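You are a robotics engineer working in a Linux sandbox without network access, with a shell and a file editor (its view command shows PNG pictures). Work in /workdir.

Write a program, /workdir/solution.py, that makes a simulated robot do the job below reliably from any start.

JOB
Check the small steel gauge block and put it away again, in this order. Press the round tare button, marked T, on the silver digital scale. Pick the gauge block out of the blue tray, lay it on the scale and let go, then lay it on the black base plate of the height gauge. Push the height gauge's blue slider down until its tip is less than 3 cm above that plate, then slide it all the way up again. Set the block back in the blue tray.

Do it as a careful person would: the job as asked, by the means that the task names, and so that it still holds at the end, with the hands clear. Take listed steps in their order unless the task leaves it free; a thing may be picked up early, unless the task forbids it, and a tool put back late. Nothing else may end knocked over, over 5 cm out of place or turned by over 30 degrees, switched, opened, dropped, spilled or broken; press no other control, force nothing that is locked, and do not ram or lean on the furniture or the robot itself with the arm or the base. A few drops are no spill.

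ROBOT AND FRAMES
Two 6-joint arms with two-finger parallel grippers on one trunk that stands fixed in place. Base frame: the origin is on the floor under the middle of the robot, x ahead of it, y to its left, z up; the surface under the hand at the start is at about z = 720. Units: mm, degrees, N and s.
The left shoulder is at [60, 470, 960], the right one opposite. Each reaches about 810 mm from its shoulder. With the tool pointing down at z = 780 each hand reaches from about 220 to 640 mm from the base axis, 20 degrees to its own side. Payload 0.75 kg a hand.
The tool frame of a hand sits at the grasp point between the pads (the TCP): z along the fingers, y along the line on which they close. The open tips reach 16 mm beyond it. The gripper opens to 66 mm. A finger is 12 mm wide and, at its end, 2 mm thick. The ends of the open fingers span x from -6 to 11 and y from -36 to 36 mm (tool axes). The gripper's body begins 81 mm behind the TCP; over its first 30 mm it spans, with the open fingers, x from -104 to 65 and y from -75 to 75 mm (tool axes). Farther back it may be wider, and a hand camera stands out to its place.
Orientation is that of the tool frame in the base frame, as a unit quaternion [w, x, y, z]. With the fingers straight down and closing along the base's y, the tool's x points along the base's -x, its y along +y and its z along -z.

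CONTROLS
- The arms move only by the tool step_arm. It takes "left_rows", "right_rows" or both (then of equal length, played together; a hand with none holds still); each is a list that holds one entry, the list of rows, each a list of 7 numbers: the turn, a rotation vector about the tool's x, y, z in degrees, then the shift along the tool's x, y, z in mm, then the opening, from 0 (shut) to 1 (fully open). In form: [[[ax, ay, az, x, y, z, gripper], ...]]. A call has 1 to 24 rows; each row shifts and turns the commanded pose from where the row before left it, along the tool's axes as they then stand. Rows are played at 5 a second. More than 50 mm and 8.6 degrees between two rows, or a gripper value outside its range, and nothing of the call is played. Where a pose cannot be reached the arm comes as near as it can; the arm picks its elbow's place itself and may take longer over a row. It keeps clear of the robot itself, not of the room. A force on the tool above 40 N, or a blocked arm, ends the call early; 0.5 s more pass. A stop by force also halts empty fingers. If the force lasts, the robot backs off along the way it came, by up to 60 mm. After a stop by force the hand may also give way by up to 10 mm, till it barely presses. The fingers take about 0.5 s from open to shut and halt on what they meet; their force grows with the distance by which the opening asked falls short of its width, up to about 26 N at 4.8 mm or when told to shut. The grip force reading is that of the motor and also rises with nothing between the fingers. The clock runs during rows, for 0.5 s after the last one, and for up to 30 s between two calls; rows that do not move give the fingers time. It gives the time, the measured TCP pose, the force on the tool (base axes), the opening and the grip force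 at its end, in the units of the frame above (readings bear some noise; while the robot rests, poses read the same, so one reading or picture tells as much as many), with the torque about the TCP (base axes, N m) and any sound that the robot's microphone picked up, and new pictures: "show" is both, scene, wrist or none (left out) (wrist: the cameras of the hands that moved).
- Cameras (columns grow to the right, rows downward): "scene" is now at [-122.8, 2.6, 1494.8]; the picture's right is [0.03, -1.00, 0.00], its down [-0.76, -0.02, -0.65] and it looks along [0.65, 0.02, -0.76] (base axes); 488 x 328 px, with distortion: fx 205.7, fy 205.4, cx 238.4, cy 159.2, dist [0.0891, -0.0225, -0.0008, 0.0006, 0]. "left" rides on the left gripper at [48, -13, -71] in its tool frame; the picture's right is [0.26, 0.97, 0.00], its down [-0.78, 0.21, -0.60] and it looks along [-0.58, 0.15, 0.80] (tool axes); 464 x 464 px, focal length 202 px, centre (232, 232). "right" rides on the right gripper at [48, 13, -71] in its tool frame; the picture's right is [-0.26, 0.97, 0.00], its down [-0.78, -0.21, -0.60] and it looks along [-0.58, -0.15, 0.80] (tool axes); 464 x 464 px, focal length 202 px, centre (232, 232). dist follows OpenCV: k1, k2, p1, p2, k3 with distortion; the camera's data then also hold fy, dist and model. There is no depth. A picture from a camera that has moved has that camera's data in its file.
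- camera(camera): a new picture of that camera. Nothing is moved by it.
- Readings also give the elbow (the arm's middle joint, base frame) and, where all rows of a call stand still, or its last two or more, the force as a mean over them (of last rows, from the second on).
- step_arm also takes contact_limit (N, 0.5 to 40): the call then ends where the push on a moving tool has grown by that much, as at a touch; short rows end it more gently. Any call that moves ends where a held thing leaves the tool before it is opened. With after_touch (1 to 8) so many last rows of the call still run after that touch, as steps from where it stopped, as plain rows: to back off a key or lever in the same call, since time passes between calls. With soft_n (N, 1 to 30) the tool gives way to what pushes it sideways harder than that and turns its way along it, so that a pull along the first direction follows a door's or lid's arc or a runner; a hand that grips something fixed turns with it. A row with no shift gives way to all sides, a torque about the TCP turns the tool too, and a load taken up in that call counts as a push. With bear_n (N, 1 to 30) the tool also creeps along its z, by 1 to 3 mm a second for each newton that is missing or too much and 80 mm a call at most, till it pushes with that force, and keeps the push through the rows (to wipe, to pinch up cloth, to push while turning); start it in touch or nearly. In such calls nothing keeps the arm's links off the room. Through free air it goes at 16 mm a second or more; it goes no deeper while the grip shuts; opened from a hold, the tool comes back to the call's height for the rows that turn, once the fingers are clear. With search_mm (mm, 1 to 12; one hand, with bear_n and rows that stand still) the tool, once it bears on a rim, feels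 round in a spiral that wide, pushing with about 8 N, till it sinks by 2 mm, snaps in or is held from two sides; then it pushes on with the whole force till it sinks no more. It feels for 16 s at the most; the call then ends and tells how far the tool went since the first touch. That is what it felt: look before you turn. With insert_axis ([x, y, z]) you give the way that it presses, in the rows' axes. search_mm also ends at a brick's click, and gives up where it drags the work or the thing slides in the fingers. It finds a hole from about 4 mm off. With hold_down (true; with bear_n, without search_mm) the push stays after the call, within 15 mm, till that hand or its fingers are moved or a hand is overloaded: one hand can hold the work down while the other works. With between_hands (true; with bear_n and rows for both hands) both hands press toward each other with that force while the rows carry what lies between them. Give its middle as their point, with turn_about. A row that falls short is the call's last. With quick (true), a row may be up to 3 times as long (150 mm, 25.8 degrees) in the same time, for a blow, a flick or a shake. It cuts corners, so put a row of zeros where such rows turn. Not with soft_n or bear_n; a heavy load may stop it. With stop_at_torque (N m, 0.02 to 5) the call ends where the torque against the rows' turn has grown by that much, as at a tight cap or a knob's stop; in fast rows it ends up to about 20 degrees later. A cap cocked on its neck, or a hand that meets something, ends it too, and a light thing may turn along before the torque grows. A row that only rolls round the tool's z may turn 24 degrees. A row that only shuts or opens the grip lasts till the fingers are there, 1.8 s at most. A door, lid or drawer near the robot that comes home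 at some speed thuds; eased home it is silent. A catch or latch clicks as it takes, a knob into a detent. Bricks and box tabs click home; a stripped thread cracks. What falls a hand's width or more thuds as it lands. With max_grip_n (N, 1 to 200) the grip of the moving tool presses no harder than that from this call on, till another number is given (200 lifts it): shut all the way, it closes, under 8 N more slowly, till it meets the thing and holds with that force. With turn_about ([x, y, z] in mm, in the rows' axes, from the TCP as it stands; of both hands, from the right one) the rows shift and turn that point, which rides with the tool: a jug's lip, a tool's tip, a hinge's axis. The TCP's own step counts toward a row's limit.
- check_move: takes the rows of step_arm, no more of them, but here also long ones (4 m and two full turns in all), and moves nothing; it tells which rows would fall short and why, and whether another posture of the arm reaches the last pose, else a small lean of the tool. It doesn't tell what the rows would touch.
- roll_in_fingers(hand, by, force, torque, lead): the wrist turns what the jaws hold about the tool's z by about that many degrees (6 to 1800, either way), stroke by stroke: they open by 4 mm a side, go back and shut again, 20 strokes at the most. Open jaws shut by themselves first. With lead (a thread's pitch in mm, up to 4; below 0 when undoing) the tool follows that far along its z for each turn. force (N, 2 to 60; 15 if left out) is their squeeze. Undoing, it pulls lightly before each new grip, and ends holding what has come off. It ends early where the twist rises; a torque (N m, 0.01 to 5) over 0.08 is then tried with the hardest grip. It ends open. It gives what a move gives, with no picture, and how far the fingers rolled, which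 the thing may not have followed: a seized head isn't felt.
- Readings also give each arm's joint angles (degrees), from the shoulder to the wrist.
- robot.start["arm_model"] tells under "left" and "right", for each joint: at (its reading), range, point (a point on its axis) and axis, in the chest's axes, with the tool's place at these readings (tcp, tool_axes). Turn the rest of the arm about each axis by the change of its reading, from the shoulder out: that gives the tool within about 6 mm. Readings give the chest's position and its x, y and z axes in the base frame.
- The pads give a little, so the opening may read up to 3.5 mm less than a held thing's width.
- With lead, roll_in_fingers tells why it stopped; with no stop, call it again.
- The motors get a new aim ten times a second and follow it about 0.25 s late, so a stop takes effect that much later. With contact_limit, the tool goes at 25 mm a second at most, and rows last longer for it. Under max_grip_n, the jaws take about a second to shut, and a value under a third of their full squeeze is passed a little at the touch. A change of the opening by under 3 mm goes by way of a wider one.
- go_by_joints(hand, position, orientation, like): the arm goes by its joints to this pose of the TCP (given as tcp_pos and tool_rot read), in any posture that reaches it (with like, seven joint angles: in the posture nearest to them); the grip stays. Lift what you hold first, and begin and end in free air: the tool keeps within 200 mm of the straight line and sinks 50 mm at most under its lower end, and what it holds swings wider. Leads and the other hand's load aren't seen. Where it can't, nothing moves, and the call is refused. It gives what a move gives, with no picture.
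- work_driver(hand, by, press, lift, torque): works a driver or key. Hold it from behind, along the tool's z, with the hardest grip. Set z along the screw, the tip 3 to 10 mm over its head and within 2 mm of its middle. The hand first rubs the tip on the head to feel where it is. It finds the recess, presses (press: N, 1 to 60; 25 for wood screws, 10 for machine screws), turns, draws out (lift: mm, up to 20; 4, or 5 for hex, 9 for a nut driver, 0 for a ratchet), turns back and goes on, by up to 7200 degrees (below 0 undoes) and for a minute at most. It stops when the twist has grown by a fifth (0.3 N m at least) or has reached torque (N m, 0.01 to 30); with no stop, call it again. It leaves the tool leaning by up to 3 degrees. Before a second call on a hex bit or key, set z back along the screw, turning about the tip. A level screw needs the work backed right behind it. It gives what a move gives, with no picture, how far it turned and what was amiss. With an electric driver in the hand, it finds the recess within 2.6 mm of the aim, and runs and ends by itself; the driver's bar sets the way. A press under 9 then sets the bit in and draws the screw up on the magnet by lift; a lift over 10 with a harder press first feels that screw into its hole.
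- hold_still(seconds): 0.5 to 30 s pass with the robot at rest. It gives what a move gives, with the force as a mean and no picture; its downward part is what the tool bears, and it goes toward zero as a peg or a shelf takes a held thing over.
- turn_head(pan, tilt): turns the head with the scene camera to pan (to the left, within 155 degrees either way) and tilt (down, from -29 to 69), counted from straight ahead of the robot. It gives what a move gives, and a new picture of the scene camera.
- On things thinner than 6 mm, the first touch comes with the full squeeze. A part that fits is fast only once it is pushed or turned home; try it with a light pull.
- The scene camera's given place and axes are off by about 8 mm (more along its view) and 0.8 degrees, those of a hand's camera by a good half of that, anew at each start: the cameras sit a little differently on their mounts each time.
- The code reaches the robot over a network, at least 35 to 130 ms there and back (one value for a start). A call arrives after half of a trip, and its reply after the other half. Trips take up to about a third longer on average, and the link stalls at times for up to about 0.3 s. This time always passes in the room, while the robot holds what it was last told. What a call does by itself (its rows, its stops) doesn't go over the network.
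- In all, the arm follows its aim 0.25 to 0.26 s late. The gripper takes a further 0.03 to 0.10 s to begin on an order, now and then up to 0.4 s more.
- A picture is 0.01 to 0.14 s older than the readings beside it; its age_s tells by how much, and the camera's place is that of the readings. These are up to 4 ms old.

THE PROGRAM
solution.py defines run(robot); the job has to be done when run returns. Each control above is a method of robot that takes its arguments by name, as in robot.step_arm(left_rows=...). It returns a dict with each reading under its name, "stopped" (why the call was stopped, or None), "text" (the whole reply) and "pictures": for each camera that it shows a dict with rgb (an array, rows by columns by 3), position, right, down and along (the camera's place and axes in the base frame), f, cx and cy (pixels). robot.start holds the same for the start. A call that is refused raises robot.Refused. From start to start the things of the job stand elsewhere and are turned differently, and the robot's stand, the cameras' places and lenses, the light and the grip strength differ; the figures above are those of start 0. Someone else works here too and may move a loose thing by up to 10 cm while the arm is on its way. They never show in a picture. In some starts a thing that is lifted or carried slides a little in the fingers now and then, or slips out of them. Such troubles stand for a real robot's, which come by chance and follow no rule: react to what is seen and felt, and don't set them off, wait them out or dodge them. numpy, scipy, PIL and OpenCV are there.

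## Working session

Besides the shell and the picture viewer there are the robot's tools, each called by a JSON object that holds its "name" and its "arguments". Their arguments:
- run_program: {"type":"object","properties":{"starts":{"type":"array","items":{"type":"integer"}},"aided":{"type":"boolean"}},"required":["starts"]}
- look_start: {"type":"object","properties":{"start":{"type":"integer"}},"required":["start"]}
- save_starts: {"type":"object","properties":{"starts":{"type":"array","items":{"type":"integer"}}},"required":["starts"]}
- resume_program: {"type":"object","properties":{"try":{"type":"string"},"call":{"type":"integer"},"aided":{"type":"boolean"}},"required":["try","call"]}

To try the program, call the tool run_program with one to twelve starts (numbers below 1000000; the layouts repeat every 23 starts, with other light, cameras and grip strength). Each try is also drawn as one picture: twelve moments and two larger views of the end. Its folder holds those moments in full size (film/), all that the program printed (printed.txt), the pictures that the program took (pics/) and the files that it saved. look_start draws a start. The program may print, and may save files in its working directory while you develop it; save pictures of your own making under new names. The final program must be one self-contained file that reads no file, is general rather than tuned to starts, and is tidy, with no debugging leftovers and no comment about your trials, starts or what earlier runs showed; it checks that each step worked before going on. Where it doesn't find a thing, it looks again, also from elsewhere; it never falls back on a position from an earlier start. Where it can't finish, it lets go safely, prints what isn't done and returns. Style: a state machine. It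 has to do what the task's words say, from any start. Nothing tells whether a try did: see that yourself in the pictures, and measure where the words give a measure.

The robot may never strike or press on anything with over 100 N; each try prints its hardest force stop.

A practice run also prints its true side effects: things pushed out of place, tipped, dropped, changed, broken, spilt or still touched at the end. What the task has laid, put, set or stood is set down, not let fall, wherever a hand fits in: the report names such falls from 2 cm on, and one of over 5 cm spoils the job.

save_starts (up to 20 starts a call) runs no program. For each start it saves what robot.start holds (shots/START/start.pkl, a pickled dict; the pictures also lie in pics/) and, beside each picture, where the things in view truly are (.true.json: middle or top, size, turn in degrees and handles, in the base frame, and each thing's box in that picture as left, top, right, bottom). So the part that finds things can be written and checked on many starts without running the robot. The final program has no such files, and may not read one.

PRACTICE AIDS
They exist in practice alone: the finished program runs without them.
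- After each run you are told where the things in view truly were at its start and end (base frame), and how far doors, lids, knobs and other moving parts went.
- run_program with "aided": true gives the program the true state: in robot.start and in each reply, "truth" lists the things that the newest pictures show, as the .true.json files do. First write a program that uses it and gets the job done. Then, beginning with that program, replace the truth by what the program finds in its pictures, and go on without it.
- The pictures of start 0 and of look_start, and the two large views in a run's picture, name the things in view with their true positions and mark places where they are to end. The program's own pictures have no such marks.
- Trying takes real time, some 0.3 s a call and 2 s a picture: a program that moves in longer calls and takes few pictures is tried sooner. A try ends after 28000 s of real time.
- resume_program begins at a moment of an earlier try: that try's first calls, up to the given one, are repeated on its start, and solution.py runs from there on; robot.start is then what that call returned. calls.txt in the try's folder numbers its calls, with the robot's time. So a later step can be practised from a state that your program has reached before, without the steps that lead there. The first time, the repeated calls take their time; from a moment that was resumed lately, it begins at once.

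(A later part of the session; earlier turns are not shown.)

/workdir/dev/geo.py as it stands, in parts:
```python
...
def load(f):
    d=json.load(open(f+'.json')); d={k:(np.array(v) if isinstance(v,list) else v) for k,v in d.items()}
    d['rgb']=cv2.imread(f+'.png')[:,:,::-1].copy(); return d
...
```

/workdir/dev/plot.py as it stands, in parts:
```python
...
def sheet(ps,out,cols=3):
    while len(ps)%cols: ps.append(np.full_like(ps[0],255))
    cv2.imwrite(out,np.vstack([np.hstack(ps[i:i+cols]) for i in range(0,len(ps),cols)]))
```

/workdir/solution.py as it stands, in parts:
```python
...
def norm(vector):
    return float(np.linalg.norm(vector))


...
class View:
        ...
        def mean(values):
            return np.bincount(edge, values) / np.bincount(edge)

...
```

{"name": "run_program", "arguments": {"starts": [334,335,336,337,338,339,340,341,342,343,344]}}

```text
start 334: the program ran to its end; ended at 240 s after 164 calls; force stops 0; side effects: none; picture: runs/053_start334/film.png
truly, at the start (base frame, mm): digital scale tare button middle [434.0, 65.0, 739.0], slid to -0.0 (shut 0.0, open 2.0); gauge block middle [400.0, 300.0, 728.0], turned -90.0 degrees; digital scale pan top [538.0, 120.0, 738.0], turned -90.0 degrees; height gauge plate top [568.0, 400.0, 760.0], turned -90.0 degrees; gauge slider middle [655.0, 397.0, 908.0], slid to 1.5 (shut 0.0, open 90.0); parts tray top [400.0, 300.0, 724.0], turned 0.0 degrees; parts tray middle [400.0, 300.0, 737.0], turned 0.0 degrees
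truly, at the end (base frame, mm): gauge block middle [387.0, 300.0, 728.0], turned 90.0 degrees; digital scale pan top [538.0, 120.0, 738.0], turned -90.0 degrees; height gauge plate top [568.0, 400.0, 760.0], turned -90.0 degrees; gauge slider middle [655.0, 397.0, 909.0], slid to 0.0 (shut 0.0, open 90.0); parts tray top [400.0, 300.0, 724.0], turned 0.0 degrees; parts tray middle [400.0, 300.0, 737.0], turned 0.0 degrees
truly, parts that move: digital scale tare button slides from 0 (shut) to 2 (open) mm: -0 at the start, -0 to 2 on the way, -0 at the end; gauge slider slides from 0 (shut) to 90 (open) mm: 1.5 at the start, -0 to 73.8 on the way, 0 at the end
The job is done.

start 335: the program ran to its end; ended at 280 s after 192 calls; force stops 0; side effects: none; picture: runs/053_start335/film.png
truly, at the start (base frame, mm): digital scale tare button middle [384.0, 94.0, 739.0], slid to -0.0 (shut 0.0, open 2.0); gauge block middle [350.0, 329.0, 728.0], turned -90.0 degrees; digital scale pan top [488.0, 149.0, 738.0], turned -90.0 degrees; height gauge plate top [518.0, 429.0, 760.0], turned -90.0 degrees; gauge slider middle [605.0, 426.0, 908.0], slid to 1.5 (shut 0.0, open 90.0); parts tray top [350.0, 329.0, 724.0], turned 0.0 degrees; parts tray middle [350.0, 329.0, 737.0], turned 0.0 degrees
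truly, at the end (base frame, mm): gauge block middle [349.0, 326.0, 728.0], turned 91.0 degrees; digital scale pan top [488.0, 149.0, 738.0], turned -90.0 degrees; height gauge plate top [518.0, 429.0, 760.0], turned -90.0 degrees; gauge slider middle [605.0, 426.0, 909.0], slid to 0.0 (shut 0.0, open 90.0); parts tray top [350.0, 329.0, 724.0], turned 0.0 degrees; parts tray middle [350.0, 329.0, 737.0], turned 0.0 degrees; height gauge middle [545.0, 429.0, 858.0], turned -90.0 degrees
truly, parts that move: digital scale tare button slides from 0 (shut) to 2 (open) mm: -0 at the start, -0 to 2 on the way, -0 at the end; gauge slider slides from 0 (shut) to 90 (open) mm: 1.5 at the start, -0 to 74.2 on the way, 0 at the end
Could not pick up the block: the block has moved.
The job is done.

start 336: the program ran to its end; ended at 266 s after 165 calls; force stops 0; side effects: none; picture: runs/053_start336/film.png
truly, at the start (base frame, mm): digital scale tare button middle [245.0, -156.0, 739.0], slid to -0.0 (shut 0.0, open 2.0); gauge block middle [387.0, 34.0, 728.0], turned -135.0 degrees; digital scale pan top [358.0, -191.0, 738.0], turned -135.0 degrees; height gauge plate top [577.0, -14.0, 760.0], turned -135.0 degrees; gauge slider middle [636.0, -78.0, 908.0], slid to 1.5 (shut 0.0, open 90.0); parts tray top [387.0, 34.0, 724.0], turned -45.0 degrees; parts tray middle [387.0, 34.0, 737.0], turned -45.0 degrees; digital scale middle [345.0, -178.0, 729.0], turned -135.0 degrees
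truly, at the end (base frame, mm): gauge block middle [383.0, 28.0, 728.0], turned -135.0 degrees; digital scale pan top [358.0, -191.0, 738.0], turned -135.0 degrees; height gauge plate top [577.0, -14.0, 760.0], turned -135.0 degrees; gauge slider middle [636.0, -78.0, 909.0], slid to 0.1 (shut 0.0, open 90.0); parts tray top [388.0, 34.0, 724.0], turned -45.0 degrees; milled part middle [317.0, -546.0, 732.0], turned -139.0 degrees; aluminium blank middle [398.0, -380.0, 732.0], turned -132.0 degrees
truly, parts that move: digital scale tare button slides from 0 (shut) to 2 (open) mm: -0 at the start, -0 to 2 on the way, -0 at the end; gauge slider slides from 0 (shut) to 90 (open) mm: 1.5 at the start, -0 to 75.1 on the way, 0.1 at the end
The job is done.

start 337: the program ran to its end; ended at 247 s after 168 calls; force stops 0; side effects: none; picture: runs/053_start337/film.png
truly, at the start (base frame, mm): digital scale tare button middle [384.0, -34.0, 739.0], slid to -0.0 (shut 0.0, open 2.0); gauge block middle [350.0, 201.0, 728.0], turned -90.0 degrees; digital scale pan top [488.0, 21.0, 738.0], turned -90.0 degrees; height gauge plate top [518.0, 301.0, 760.0], turned -90.0 degrees; gauge slider middle [605.0, 298.0, 908.0], slid to 1.5 (shut 0.0, open 90.0); parts tray top [350.0, 201.0, 724.0], turned 0.0 degrees; parts tray middle [350.0, 201.0, 737.0], turned 0.0 degrees; digital scale middle [470.0, 21.0, 729.0], turned -90.0 degrees
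truly, at the end (base frame, mm): digital scale tare button middle [384.0, -34.0, 739.0], slid to -0.0 (shut 0.0, open 2.0); gauge block middle [351.0, 201.0, 728.0], turned -90.0 degrees; digital scale pan top [488.0, 21.0, 738.0], turned -90.0 degrees; height gauge plate top [518.0, 301.0, 760.0], turned -90.0 degrees; gauge slider middle [605.0, 298.0, 909.0], slid to 0.1 (shut 0.0, open 90.0); parts tray top [350.0, 201.0, 724.0], turned 0.0 degrees; milled part middle [306.0, 873.0, 1007.0], turned -90.0 degrees; wiping cloth middle [555.0, 530.0, 730.0], turned -87.0 degrees
truly, parts that move: digital scale tare button slides from 0 (shut) to 2 (open) mm: -0 at the start, -0 to 2 on the way, -0 at the end; gauge slider slides from 0 (shut) to 90 (open) mm: 1.5 at the start, -0 to 74.3 on the way, 0.1 at the end
The job is done.

start 338: the program ran to its end; ended at 264 s after 170 calls; force stops 0; side effects: none; picture: runs/053_start338/film.png
truly, at the start (base frame, mm): digital scale tare button middle [250.0, -151.0, 739.0], slid to -0.0 (shut 0.0, open 2.0); gauge block middle [392.0, 39.0, 728.0], turned -135.0 degrees; digital scale pan top [363.0, -186.0, 738.0], turned -135.0 degrees; height gauge plate top [582.0, -9.0, 760.0], turned -135.0 degrees; gauge slider middle [641.0, -73.0, 908.0], slid to 1.5 (shut 0.0, open 90.0); parts tray top [392.0, 39.0, 724.0], turned -45.0 degrees; digital scale middle [350.0, -173.0, 729.0], turned -135.0 degrees; parts tray middle [392.0, 39.0, 737.0], turned -45.0 degrees; aluminium blank middle [403.0, -375.0, 732.0], turned -132.0 degrees
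truly, at the end (base frame, mm): digital scale tare button middle [251.0, -151.0, 739.0], slid to -0.0 (shut 0.0, open 2.0); gauge block middle [390.0, 39.0, 728.0], turned -134.0 degrees; digital scale pan top [363.0, -186.0, 738.0], turned -135.0 degrees; height gauge plate top [582.0, -9.0, 760.0], turned -135.0 degrees; gauge slider middle [641.0, -73.0, 909.0], slid to 0.1 (shut 0.0, open 90.0); parts tray top [392.0, 39.0, 724.0], turned -45.0 degrees; milled part middle [322.0, -541.0, 732.0], turned -139.0 degrees; aluminium blank middle [403.0, -375.0, 732.0], turned -132.0 degrees; milled part middle [664.0, 713.0, 946.0], turned -135.0 degrees
truly, parts that move: digital scale tare button slides from 0 (shut) to 2 (open) mm: -0 at the start, -0 to 2 on the way, -0 at the end; gauge slider slides from 0 (shut) to 90 (open) mm: 1.5 at the start, -0 to 73.7 on the way, 0.1 at the end
The job is done.

start 339: the program ran to its end; ended at 250 s after 170 calls; force stops 0; side effects: none; picture: runs/053_start339/film.png
truly, at the start (base frame, mm): digital scale tare button middle [334.0, -166.0, 739.0], slid to -0.0 (shut 0.0, open 2.0); gauge block middle [300.0, 69.0, 728.0], turned -90.0 degrees; digital scale pan top [438.0, -111.0, 738.0], turned -90.0 degrees; height gauge plate top [468.0, 169.0, 760.0], turned -90.0 degrees; gauge slider middle [555.0, 166.0, 908.0], slid to 1.5 (shut 0.0, open 90.0); parts tray top [300.0, 69.0, 724.0], turned 0.0 degrees; parts tray middle [300.0, 69.0, 737.0], turned 0.0 degrees; digital scale middle [420.0, -111.0, 729.0], turned -90.0 degrees; height gauge middle [495.0, 169.0, 858.0], turned -90.0 degrees
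truly, at the end (base frame, mm): digital scale tare button middle [334.0, -166.0, 739.0], slid to -0.0 (shut 0.0, open 2.0); gauge block middle [297.0, 70.0, 728.0], turned -91.0 degrees; digital scale pan top [438.0, -111.0, 738.0], turned -90.0 degrees; height gauge plate top [468.0, 169.0, 760.0], turned -90.0 degrees; gauge slider middle [555.0, 166.0, 909.0], slid to 0.1 (shut 0.0, open 90.0); parts tray top [300.0, 69.0, 724.0], turned 0.0 degrees; wiping cloth middle [505.0, 580.0, 730.0], turned -87.0 degrees
truly, parts that move: digital scale tare button slides from 0 (shut) to 2 (open) mm: -0 at the start, -0 to 2 on the way, -0 at the end; gauge slider slides from 0 (shut) to 90 (open) mm: 1.5 at the start, -0 to 77.1 on the way, 0.1 at the end
Could not pick up the block: the block has moved.
The job is done.

start 340: the program ran to its end; ended at 241 s after 163 calls; force stops 0; side effects: none; picture: runs/053_start340/film.png
truly, at the start (base frame, mm): digital scale tare button middle [384.0, -141.0, 739.0], slid to -0.0 (shut 0.0, open 2.0); gauge block middle [350.0, 94.0, 728.0], turned -90.0 degrees; digital scale pan top [488.0, -86.0, 738.0], turned -90.0 degrees; height gauge plate top [518.0, 194.0, 760.0], turned -90.0 degrees; gauge slider middle [605.0, 191.0, 908.0], slid to 1.5 (shut 0.0, open 90.0); parts tray top [350.0, 94.0, 724.0], turned 0.0 degrees; height gauge middle [545.0, 194.0, 858.0], turned -90.0 degrees; parts tray middle [350.0, 94.0, 737.0], turned 0.0 degrees; digital scale middle [470.0, -86.0, 729.0], turned -90.0 degrees
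truly, at the end (base frame, mm): digital scale tare button middle [384.0, -141.0, 739.0], slid to -0.0 (shut 0.0, open 2.0); gauge block middle [354.0, 93.0, 728.0], turned -91.0 degrees; digital scale pan top [488.0, -86.0, 738.0], turned -90.0 degrees; height gauge plate top [518.0, 194.0, 760.0], turned -90.0 degrees; gauge slider middle [605.0, 191.0, 909.0], slid to 0.1 (shut 0.0, open 90.0); parts tray top [350.0, 94.0, 724.0], turned 0.0 degrees; wiping cloth middle [555.0, 530.0, 730.0], turned -87.0 degrees
truly, parts that move: digital scale tare button slides from 0 (shut) to 2 (open) mm: -0 at the start, -0 to 2 on the way, -0 at the end; gauge slider slides from 0 (shut) to 90 (open) mm: 1.5 at the start, -0 to 72.2 on the way, 0.1 at the end
The job is done.

start 341: the program ran to its end; ended at 255 s after 176 calls; force stops 0; side effects: none; picture: runs/053_start341/film.png
truly, at the start (base frame, mm): digital scale tare button middle [384.0, 35.0, 739.0], slid to -0.0 (shut 0.0, open 2.0); gauge block middle [350.0, 270.0, 728.0], turned -90.0 degrees; digital scale pan top [488.0, 90.0, 738.0], turned -90.0 degrees; height gauge plate top [518.0, 370.0, 760.0], turned -90.0 degrees; gauge slider middle [605.0, 367.0, 908.0], slid to 1.5 (shut 0.0, open 90.0); parts tray top [350.0, 270.0, 724.0], turned 0.0 degrees
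truly, at the end (base frame, mm): digital scale tare button middle [384.0, 35.0, 739.0], slid to -0.0 (shut 0.0, open 2.0); gauge block middle [354.0, 271.0, 728.0], turned -89.0 degrees; digital scale pan top [488.0, 90.0, 738.0], turned -90.0 degrees; gauge slider middle [605.0, 367.0, 909.0], slid to 0.1 (shut 0.0, open 90.0); parts tray top [350.0, 270.0, 724.0], turned 0.0 degrees; parts tray middle [350.0, 270.0, 737.0], turned 0.0 degrees; height gauge middle [545.0, 370.0, 858.0], turned -90.0 degrees
truly, parts that move: digital scale tare button slides from 0 (shut) to 2 (open) mm: -0 at the start, -0 to 2 on the way, -0 at the end; gauge slider slides from 0 (shut) to 90 (open) mm: 1.5 at the start, -0 to 74.7 on the way, 0.1 at the end
Could not lay the block down: the gauge was not where it had been.
The job is done.

start 342: the program ran to its end; ended at 228 s after 165 calls; force stops 0; side effects: none; picture: runs/053_start342/film.png
truly, at the start (base frame, mm): gauge block middle [290.0, 200.0, 728.0], turned -90.0 degrees; digital scale pan top [428.0, 20.0, 738.0], turned -90.0 degrees; height gauge plate top [458.0, 300.0, 760.0], turned -90.0 degrees; gauge slider middle [545.0, 297.0, 908.0], slid to 1.5 (shut 0.0, open 90.0); parts tray top [290.0, 200.0, 724.0], turned 0.0 degrees; height gauge middle [485.0, 300.0, 858.0], turned -90.0 degrees; wiping cloth middle [555.0, 580.0, 730.0], turned -87.0 degrees; milled part middle [650.0, -260.0, 732.0], turned -94.0 degrees
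truly, at the end (base frame, mm): gauge block middle [318.0, 200.0, 728.0], turned -90.0 degrees; digital scale pan top [428.0, 20.0, 738.0], turned -90.0 degrees; height gauge plate top [459.0, 302.0, 760.0], turned -89.0 degrees; gauge slider middle [546.0, 301.0, 909.0], slid to 0.1 (shut 0.0, open 90.0); parts tray top [290.0, 200.0, 724.0], turned 0.0 degrees; height gauge middle [486.0, 303.0, 858.0], turned -89.0 degrees
truly, parts that move: gauge slider slides from 0 (shut) to 90 (open) mm: 1.5 at the start, -0 to 75 on the way, 0.1 at the end; digital scale tare button slides from 0 (shut) to 2 (open) mm: -0 at the start, -0 to 2 on the way, -0 at the end
The job is done.

start 343: the program ran to its end; ended at 234 s after 168 calls; force stops 0; side effects: none; picture: runs/053_start343/film.png
truly, at the start (base frame, mm): digital scale tare button middle [375.0, -35.0, 739.0], slid to -0.0 (shut 0.0, open 2.0); gauge block middle [341.0, 200.0, 728.0], turned -90.0 degrees; digital scale pan top [479.0, 20.0, 738.0], turned -90.0 degrees; height gauge plate top [509.0, 300.0, 760.0], turned -90.0 degrees; gauge slider middle [596.0, 297.0, 908.0], slid to 1.5 (shut 0.0, open 90.0); parts tray top [341.0, 200.0, 724.0], turned 0.0 degrees; digital scale middle [461.0, 20.0, 729.0], turned -90.0 degrees; height gauge middle [536.0, 300.0, 858.0], turned -90.0 degrees; parts tray middle [341.0, 200.0, 737.0], turned 0.0 degrees
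truly, at the end (base frame, mm): gauge block middle [342.0, 198.0, 728.0], turned -92.0 degrees; digital scale pan top [479.0, 20.0, 738.0], turned -90.0 degrees; height gauge plate top [509.0, 300.0, 760.0], turned -90.0 degrees; gauge slider middle [596.0, 297.0, 909.0], slid to 0.0 (shut 0.0, open 90.0); parts tray top [341.0, 200.0, 724.0], turned 0.0 degrees; wiping cloth middle [505.0, 580.0, 730.0], turned -87.0 degrees; height gauge middle [536.0, 300.0, 858.0], turned -90.0 degrees
truly, parts that move: digital scale tare button slides from 0 (shut) to 2 (open) mm: -0 at the start, -0 to 2 on the way, -0 at the end; gauge slider slides from 0 (shut) to 90 (open) mm: 1.5 at the start, -0 to 82.8 on the way, 0 at the end
The job is done.

start 344: the program ran to its end; ended at 229 s after 158 calls; force stops 0; side effects: none; picture: runs/053_start344/film.png
truly, at the start (base frame, mm): digital scale tare button middle [334.0, -85.0, 739.0], slid to -0.0 (shut 0.0, open 2.0); gauge block middle [300.0, 150.0, 728.0], turned -90.0 degrees; digital scale pan top [438.0, -30.0, 738.0], turned -90.0 degrees; height gauge plate top [468.0, 250.0, 760.0], turned -90.0 degrees; gauge slider middle [555.0, 247.0, 908.0], slid to 1.5 (shut 0.0, open 90.0); parts tray top [300.0, 150.0, 724.0], turned 0.0 degrees; height gauge middle [495.0, 250.0, 858.0], turned -90.0 degrees; parts tray middle [300.0, 150.0, 737.0], turned 0.0 degrees; digital scale middle [420.0, -30.0, 729.0], turned -90.0 degrees
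truly, at the end (base frame, mm): digital scale tare button middle [334.0, -85.0, 739.0], slid to -0.0 (shut 0.0, open 2.0); gauge block middle [300.0, 148.0, 728.0], turned -91.0 degrees; digital scale pan top [438.0, -30.0, 738.0], turned -90.0 degrees; height gauge plate top [468.0, 250.0, 760.0], turned -90.0 degrees; gauge slider middle [555.0, 247.0, 909.0], slid to 0.1 (shut 0.0, open 90.0); parts tray top [300.0, 150.0, 724.0], turned 0.0 degrees; wiping cloth middle [555.0, 530.0, 730.0], turned -87.0 degrees; height gauge middle [495.0, 250.0, 858.0], turned -90.0 degrees
truly, parts that move: digital scale tare button slides from 0 (shut) to 2 (open) mm: -0 at the start, -0 to 2 on the way, -0 at the end; gauge slider slides from 0 (shut) to 90 (open) mm: 1.5 at the start, -0 to 73.8 on the way, 0.1 at the end
The job is done.
```

```bash
cd /workdir && cat runs/053_start341/pics/002_left.json; echo; cat > dev/sheet.py <<'E'
import glob,json,re,sys,numpy as np,cv2
PAN={322:(536,-30),323:(438,-95),324:(554,20),325:(488,15),326:(468,20),327:(434,-406),328:(538,141),329:(438,-132),330:(488,-101),331:(488,-94),332:(478,283),333:(538,22),334:(538,120),335:(488,149),336:(358,-191),337:(488,21),338:(363,-186),339:(438,-111),340:(488,-86),341:(488,90),342:(428,20),343:(479,20),344:(438,-30)}
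PL={327:(653,-229),332:(301,502),336:(577,-14),338:(582,-9)}
tiles=[]
for s in PAN:
    d=[x for x in glob.glob(f'runs/*_start{s}') if x[5:8] in('047','053')][0]
    pl=PL.get(s,(PAN[s][0]+30,PAN[s][1]+280)); seq=[]
    for f in sorted(glob.glob(d+'/pics/*_[lr]*.json')):
        j=json.load(open(f)); im=cv2.imread(f[:-4]+'png')
        g=im.mean(2)[300:440]; 
        seq.append((f,j,im))
    last=0
    for name,(x,y),z in(('pan',PAN[s],738),('plate',pl,760)):
        # the low look over the thing comes just before the block is set down; the next one is the check
        for i,(f,j,im) in enumerate(seq):
            p=np.array(j['position']); a=np.array(j['along']); hit=p+a*(z-p[2])/a[2]
            if i>last and p[2]-z<175 and np.linalg.norm(hit[:2]-(x,y))<75:
                last=i+1; f,j,im=seq[i+1]; break
        else: im=np.zeros((464,464,3),np.uint8); f='none'
        t=np.ascontiguousarray(im[30:290,102:362][::-1,::-1]); cv2.putText(t,f'{s} {name} {f.split("/")[-1][:3]}',(4,16),0,.55,(0,255,255),2); tiles.append(t)
tiles+=[np.zeros_like(tiles[0])]*2
for k in (0,1):
    T=tiles[24*k:24*k+24]; cv2.imwrite(f'/tmp/sheet{k}.png',np.vstack([np.hstack(T[6*r:6*r+6]) for r in range(4)]))
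E
python dev/sheet.py; cmp solution.py /tmp/solution_047.py && cmp solution.py runs/053_start344/solution.py && echo same
```

```text
{"position": [279.4, 457.5, 1191.4], "right": [-0.2573, 0.9663, -0.0063], "down": [0.7762, 0.2105, 0.5944], "along": [0.5757, 0.1481, -0.8041], "f": 202.0, "cx": 232.0, "cy": 232.0, "age_s": 0.028}
same
```

View /tmp/sheet0.png

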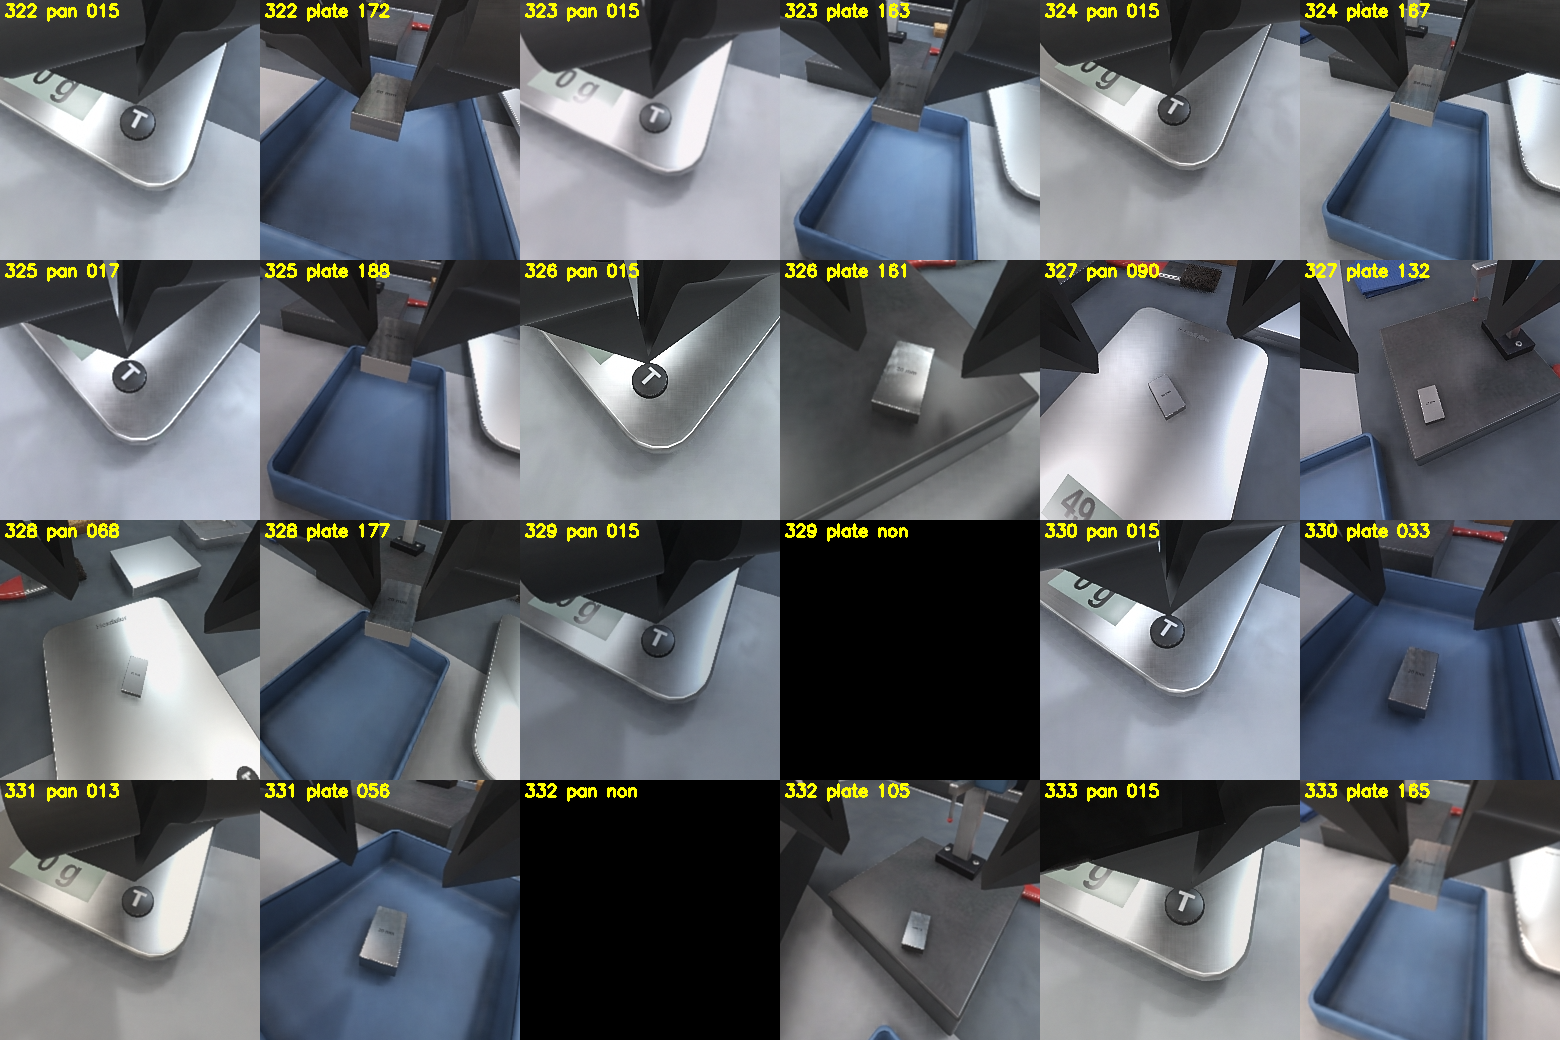

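View /tmp/sheet1.png

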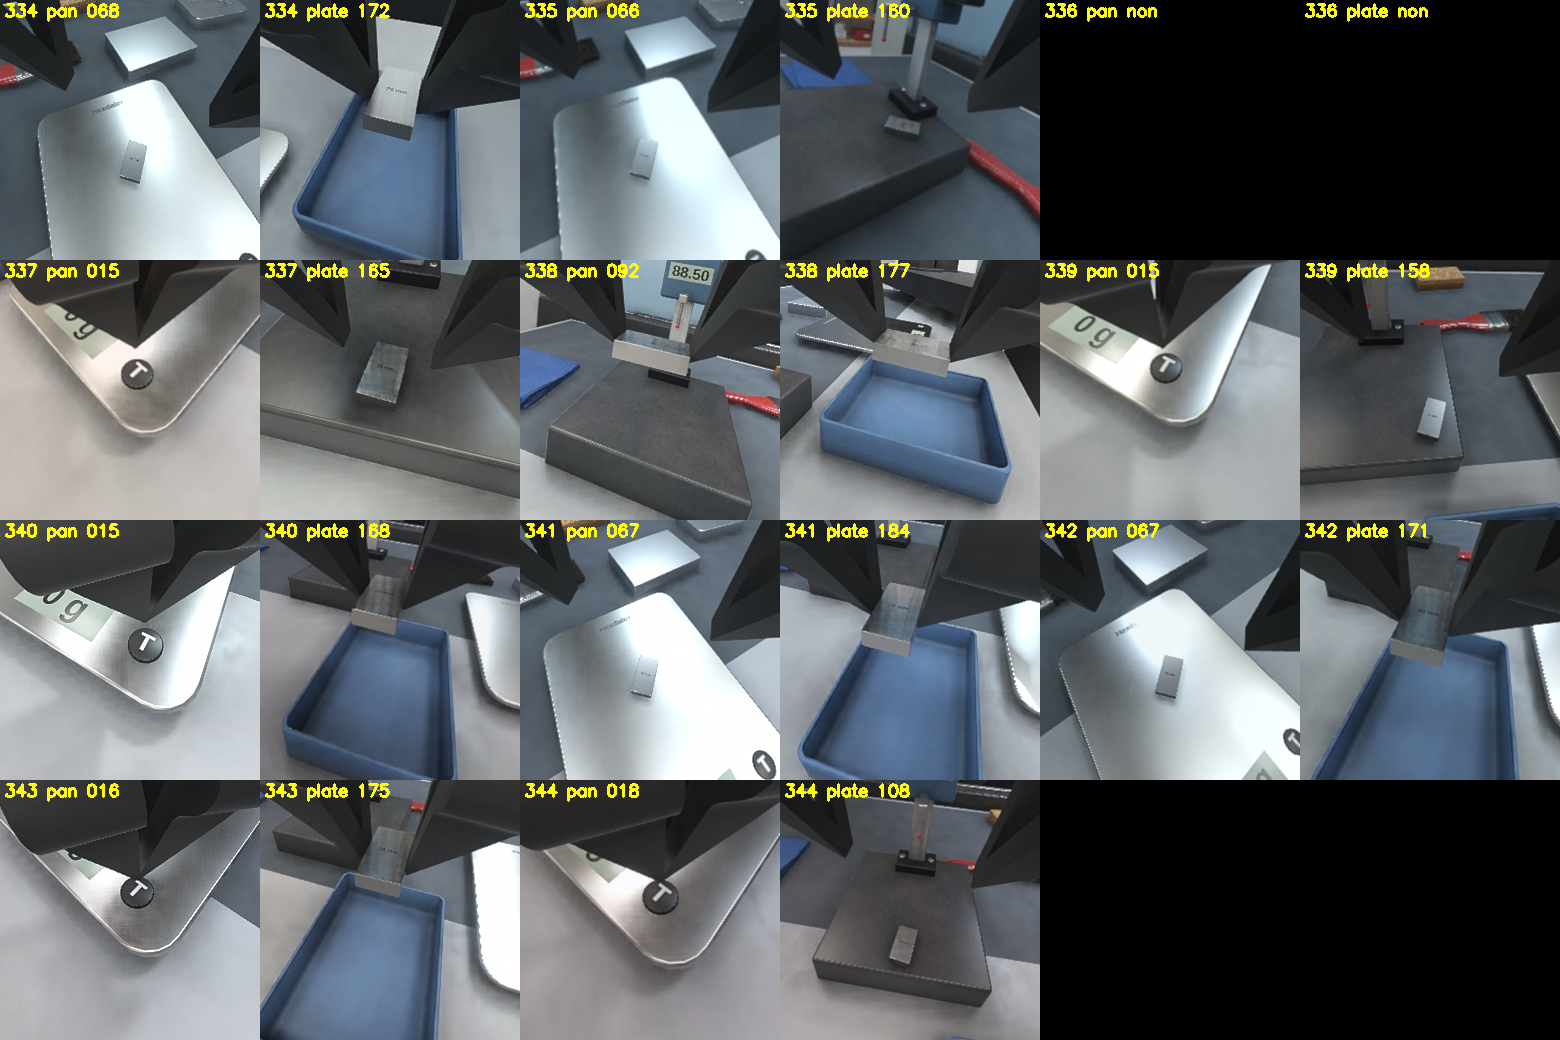

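```bash
cd /workdir && python - <<'E'
s=open('dev/sheet.py').read()
a=s.index("            p=np.array(j['position'])"); b=s.index("        else: im=")
s=s[:a]+"""            k=1 if 'left' in f else -1
            M=np.array([[.26*k,.97,0],[-.78,.21*k,-.6],[-.58,.15*k,.8]]); R=np.array([j['right'],j['down'],j['along']]).T@M
            pad=np.array(j['position'])+R@(np.array([4.7,0,12])-(48,-13*k,-71))
            if i>max(last,8) and 35<pad[2]-z<85 and np.linalg.norm(pad[:2]-(x,y))<80:
                n=i+1
                while n+1<len(seq) and int(seq[n][0].split('/')[-1][:3])-int(seq[n-1][0].split('/')[-1][:3])<8: n+=1
                last=n; f,j,im=seq[n]; break
"""+s[b:]
open('dev/sheet.py','w').write(s)
E
python dev/sheet.py
```

```text
(no output)
```

View /tmp/sheet0.png

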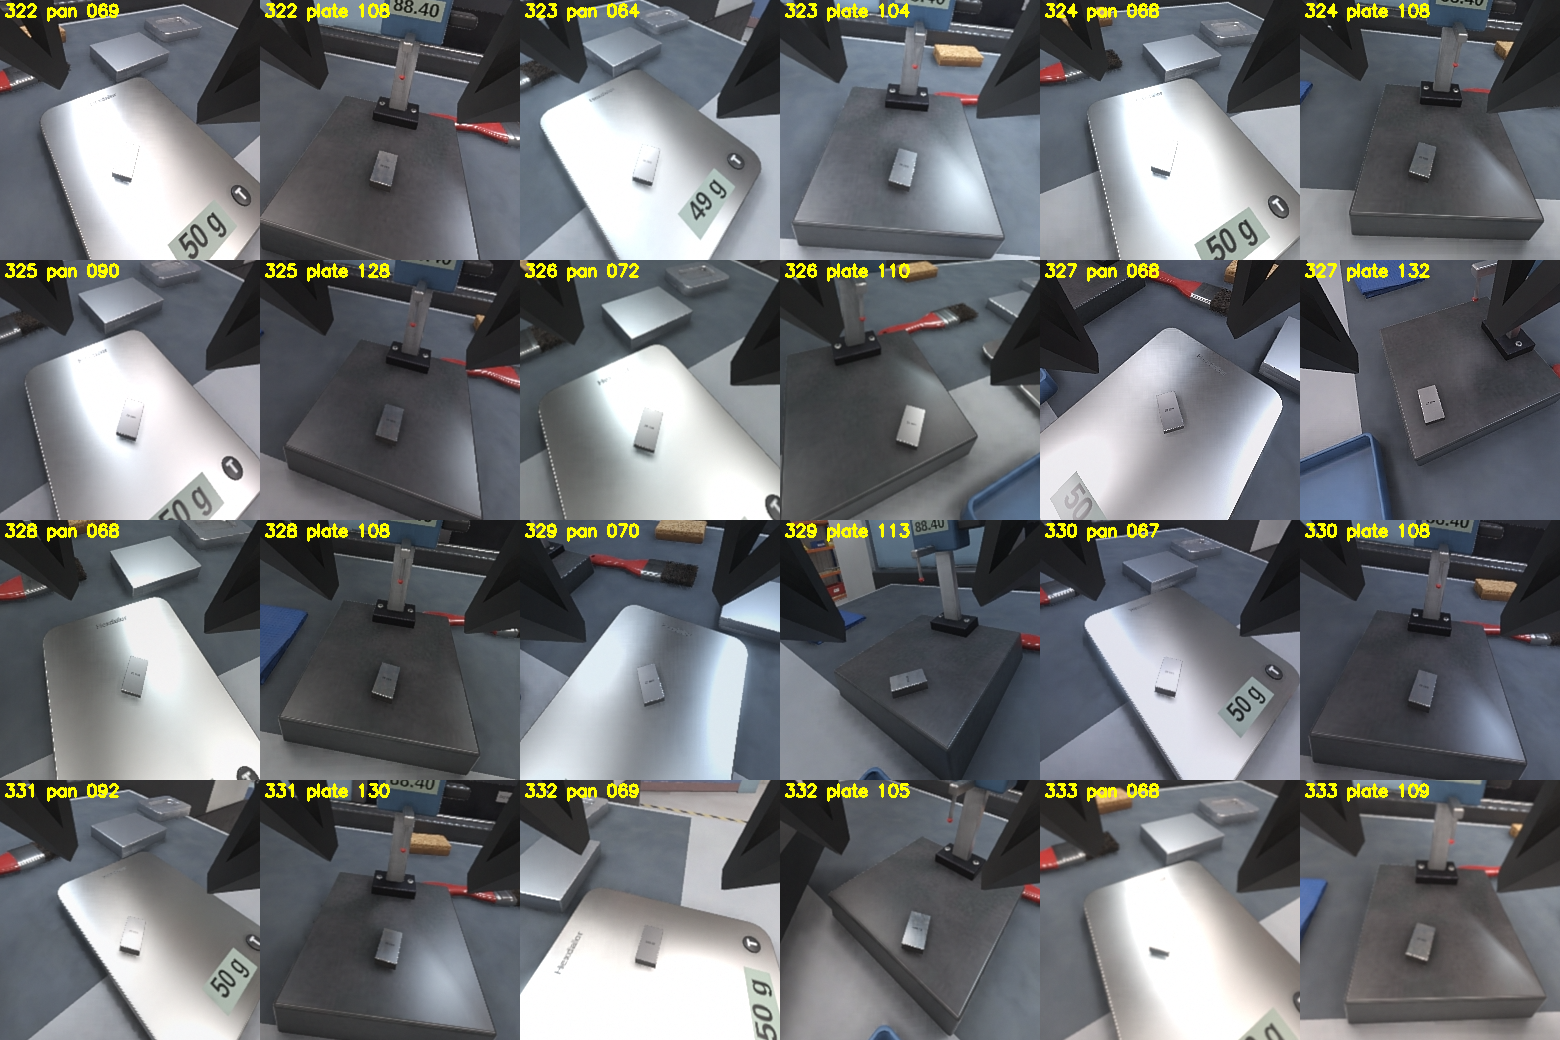

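View /tmp/sheet1.png

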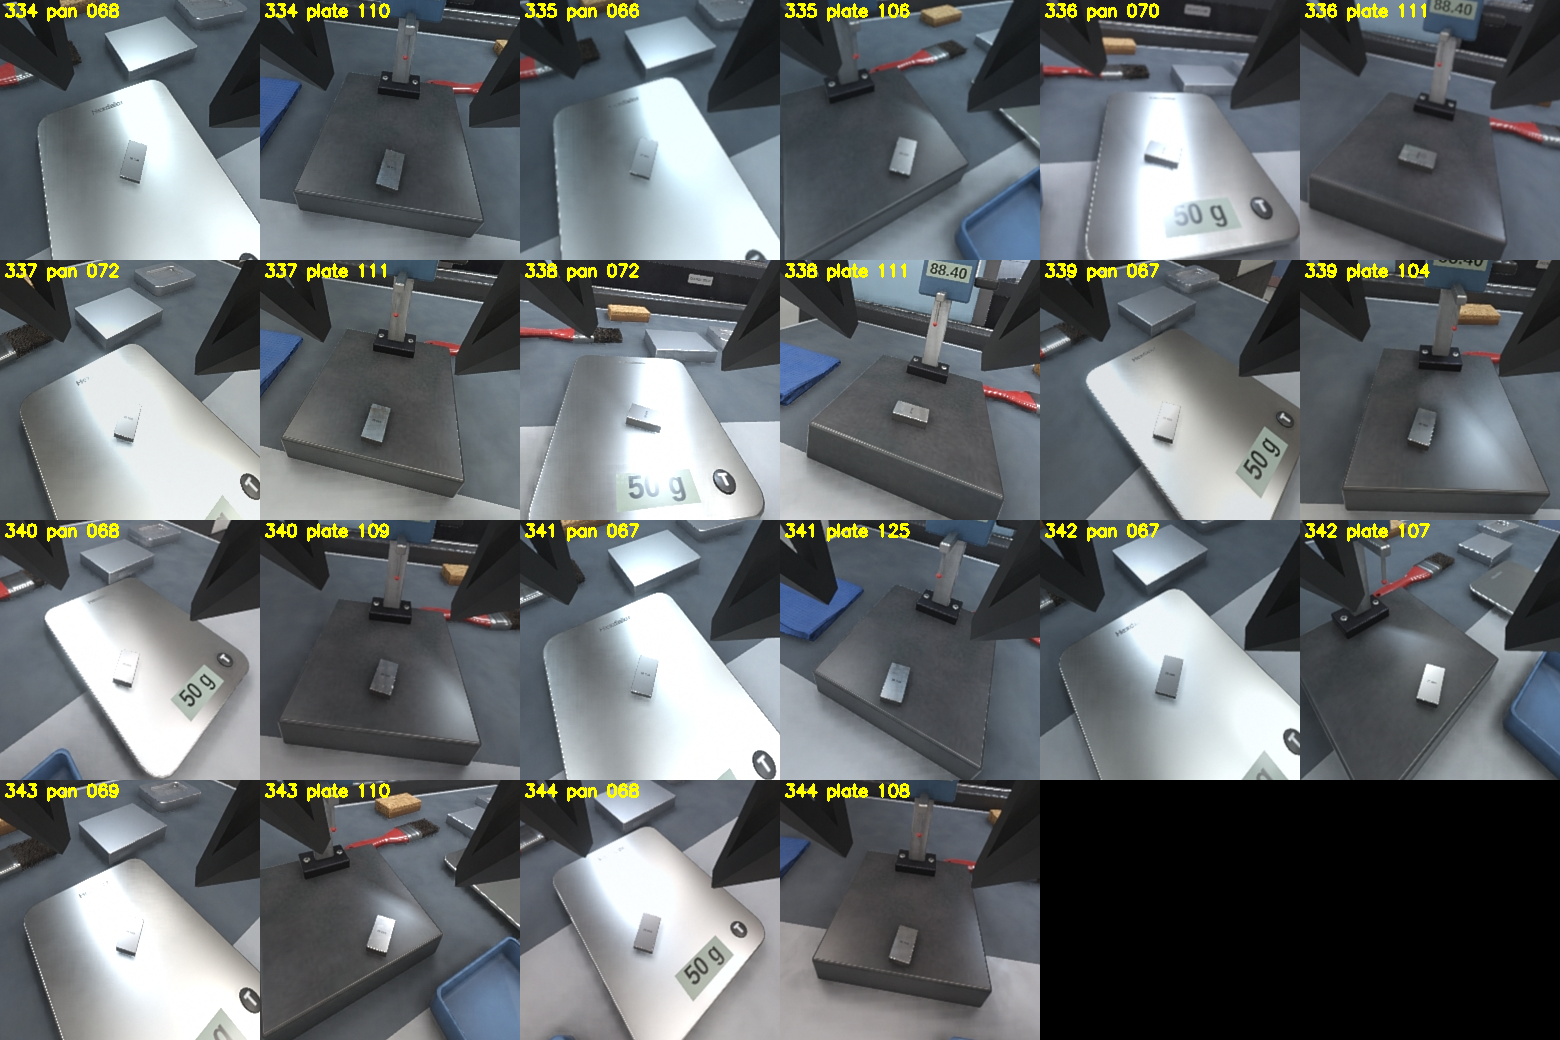

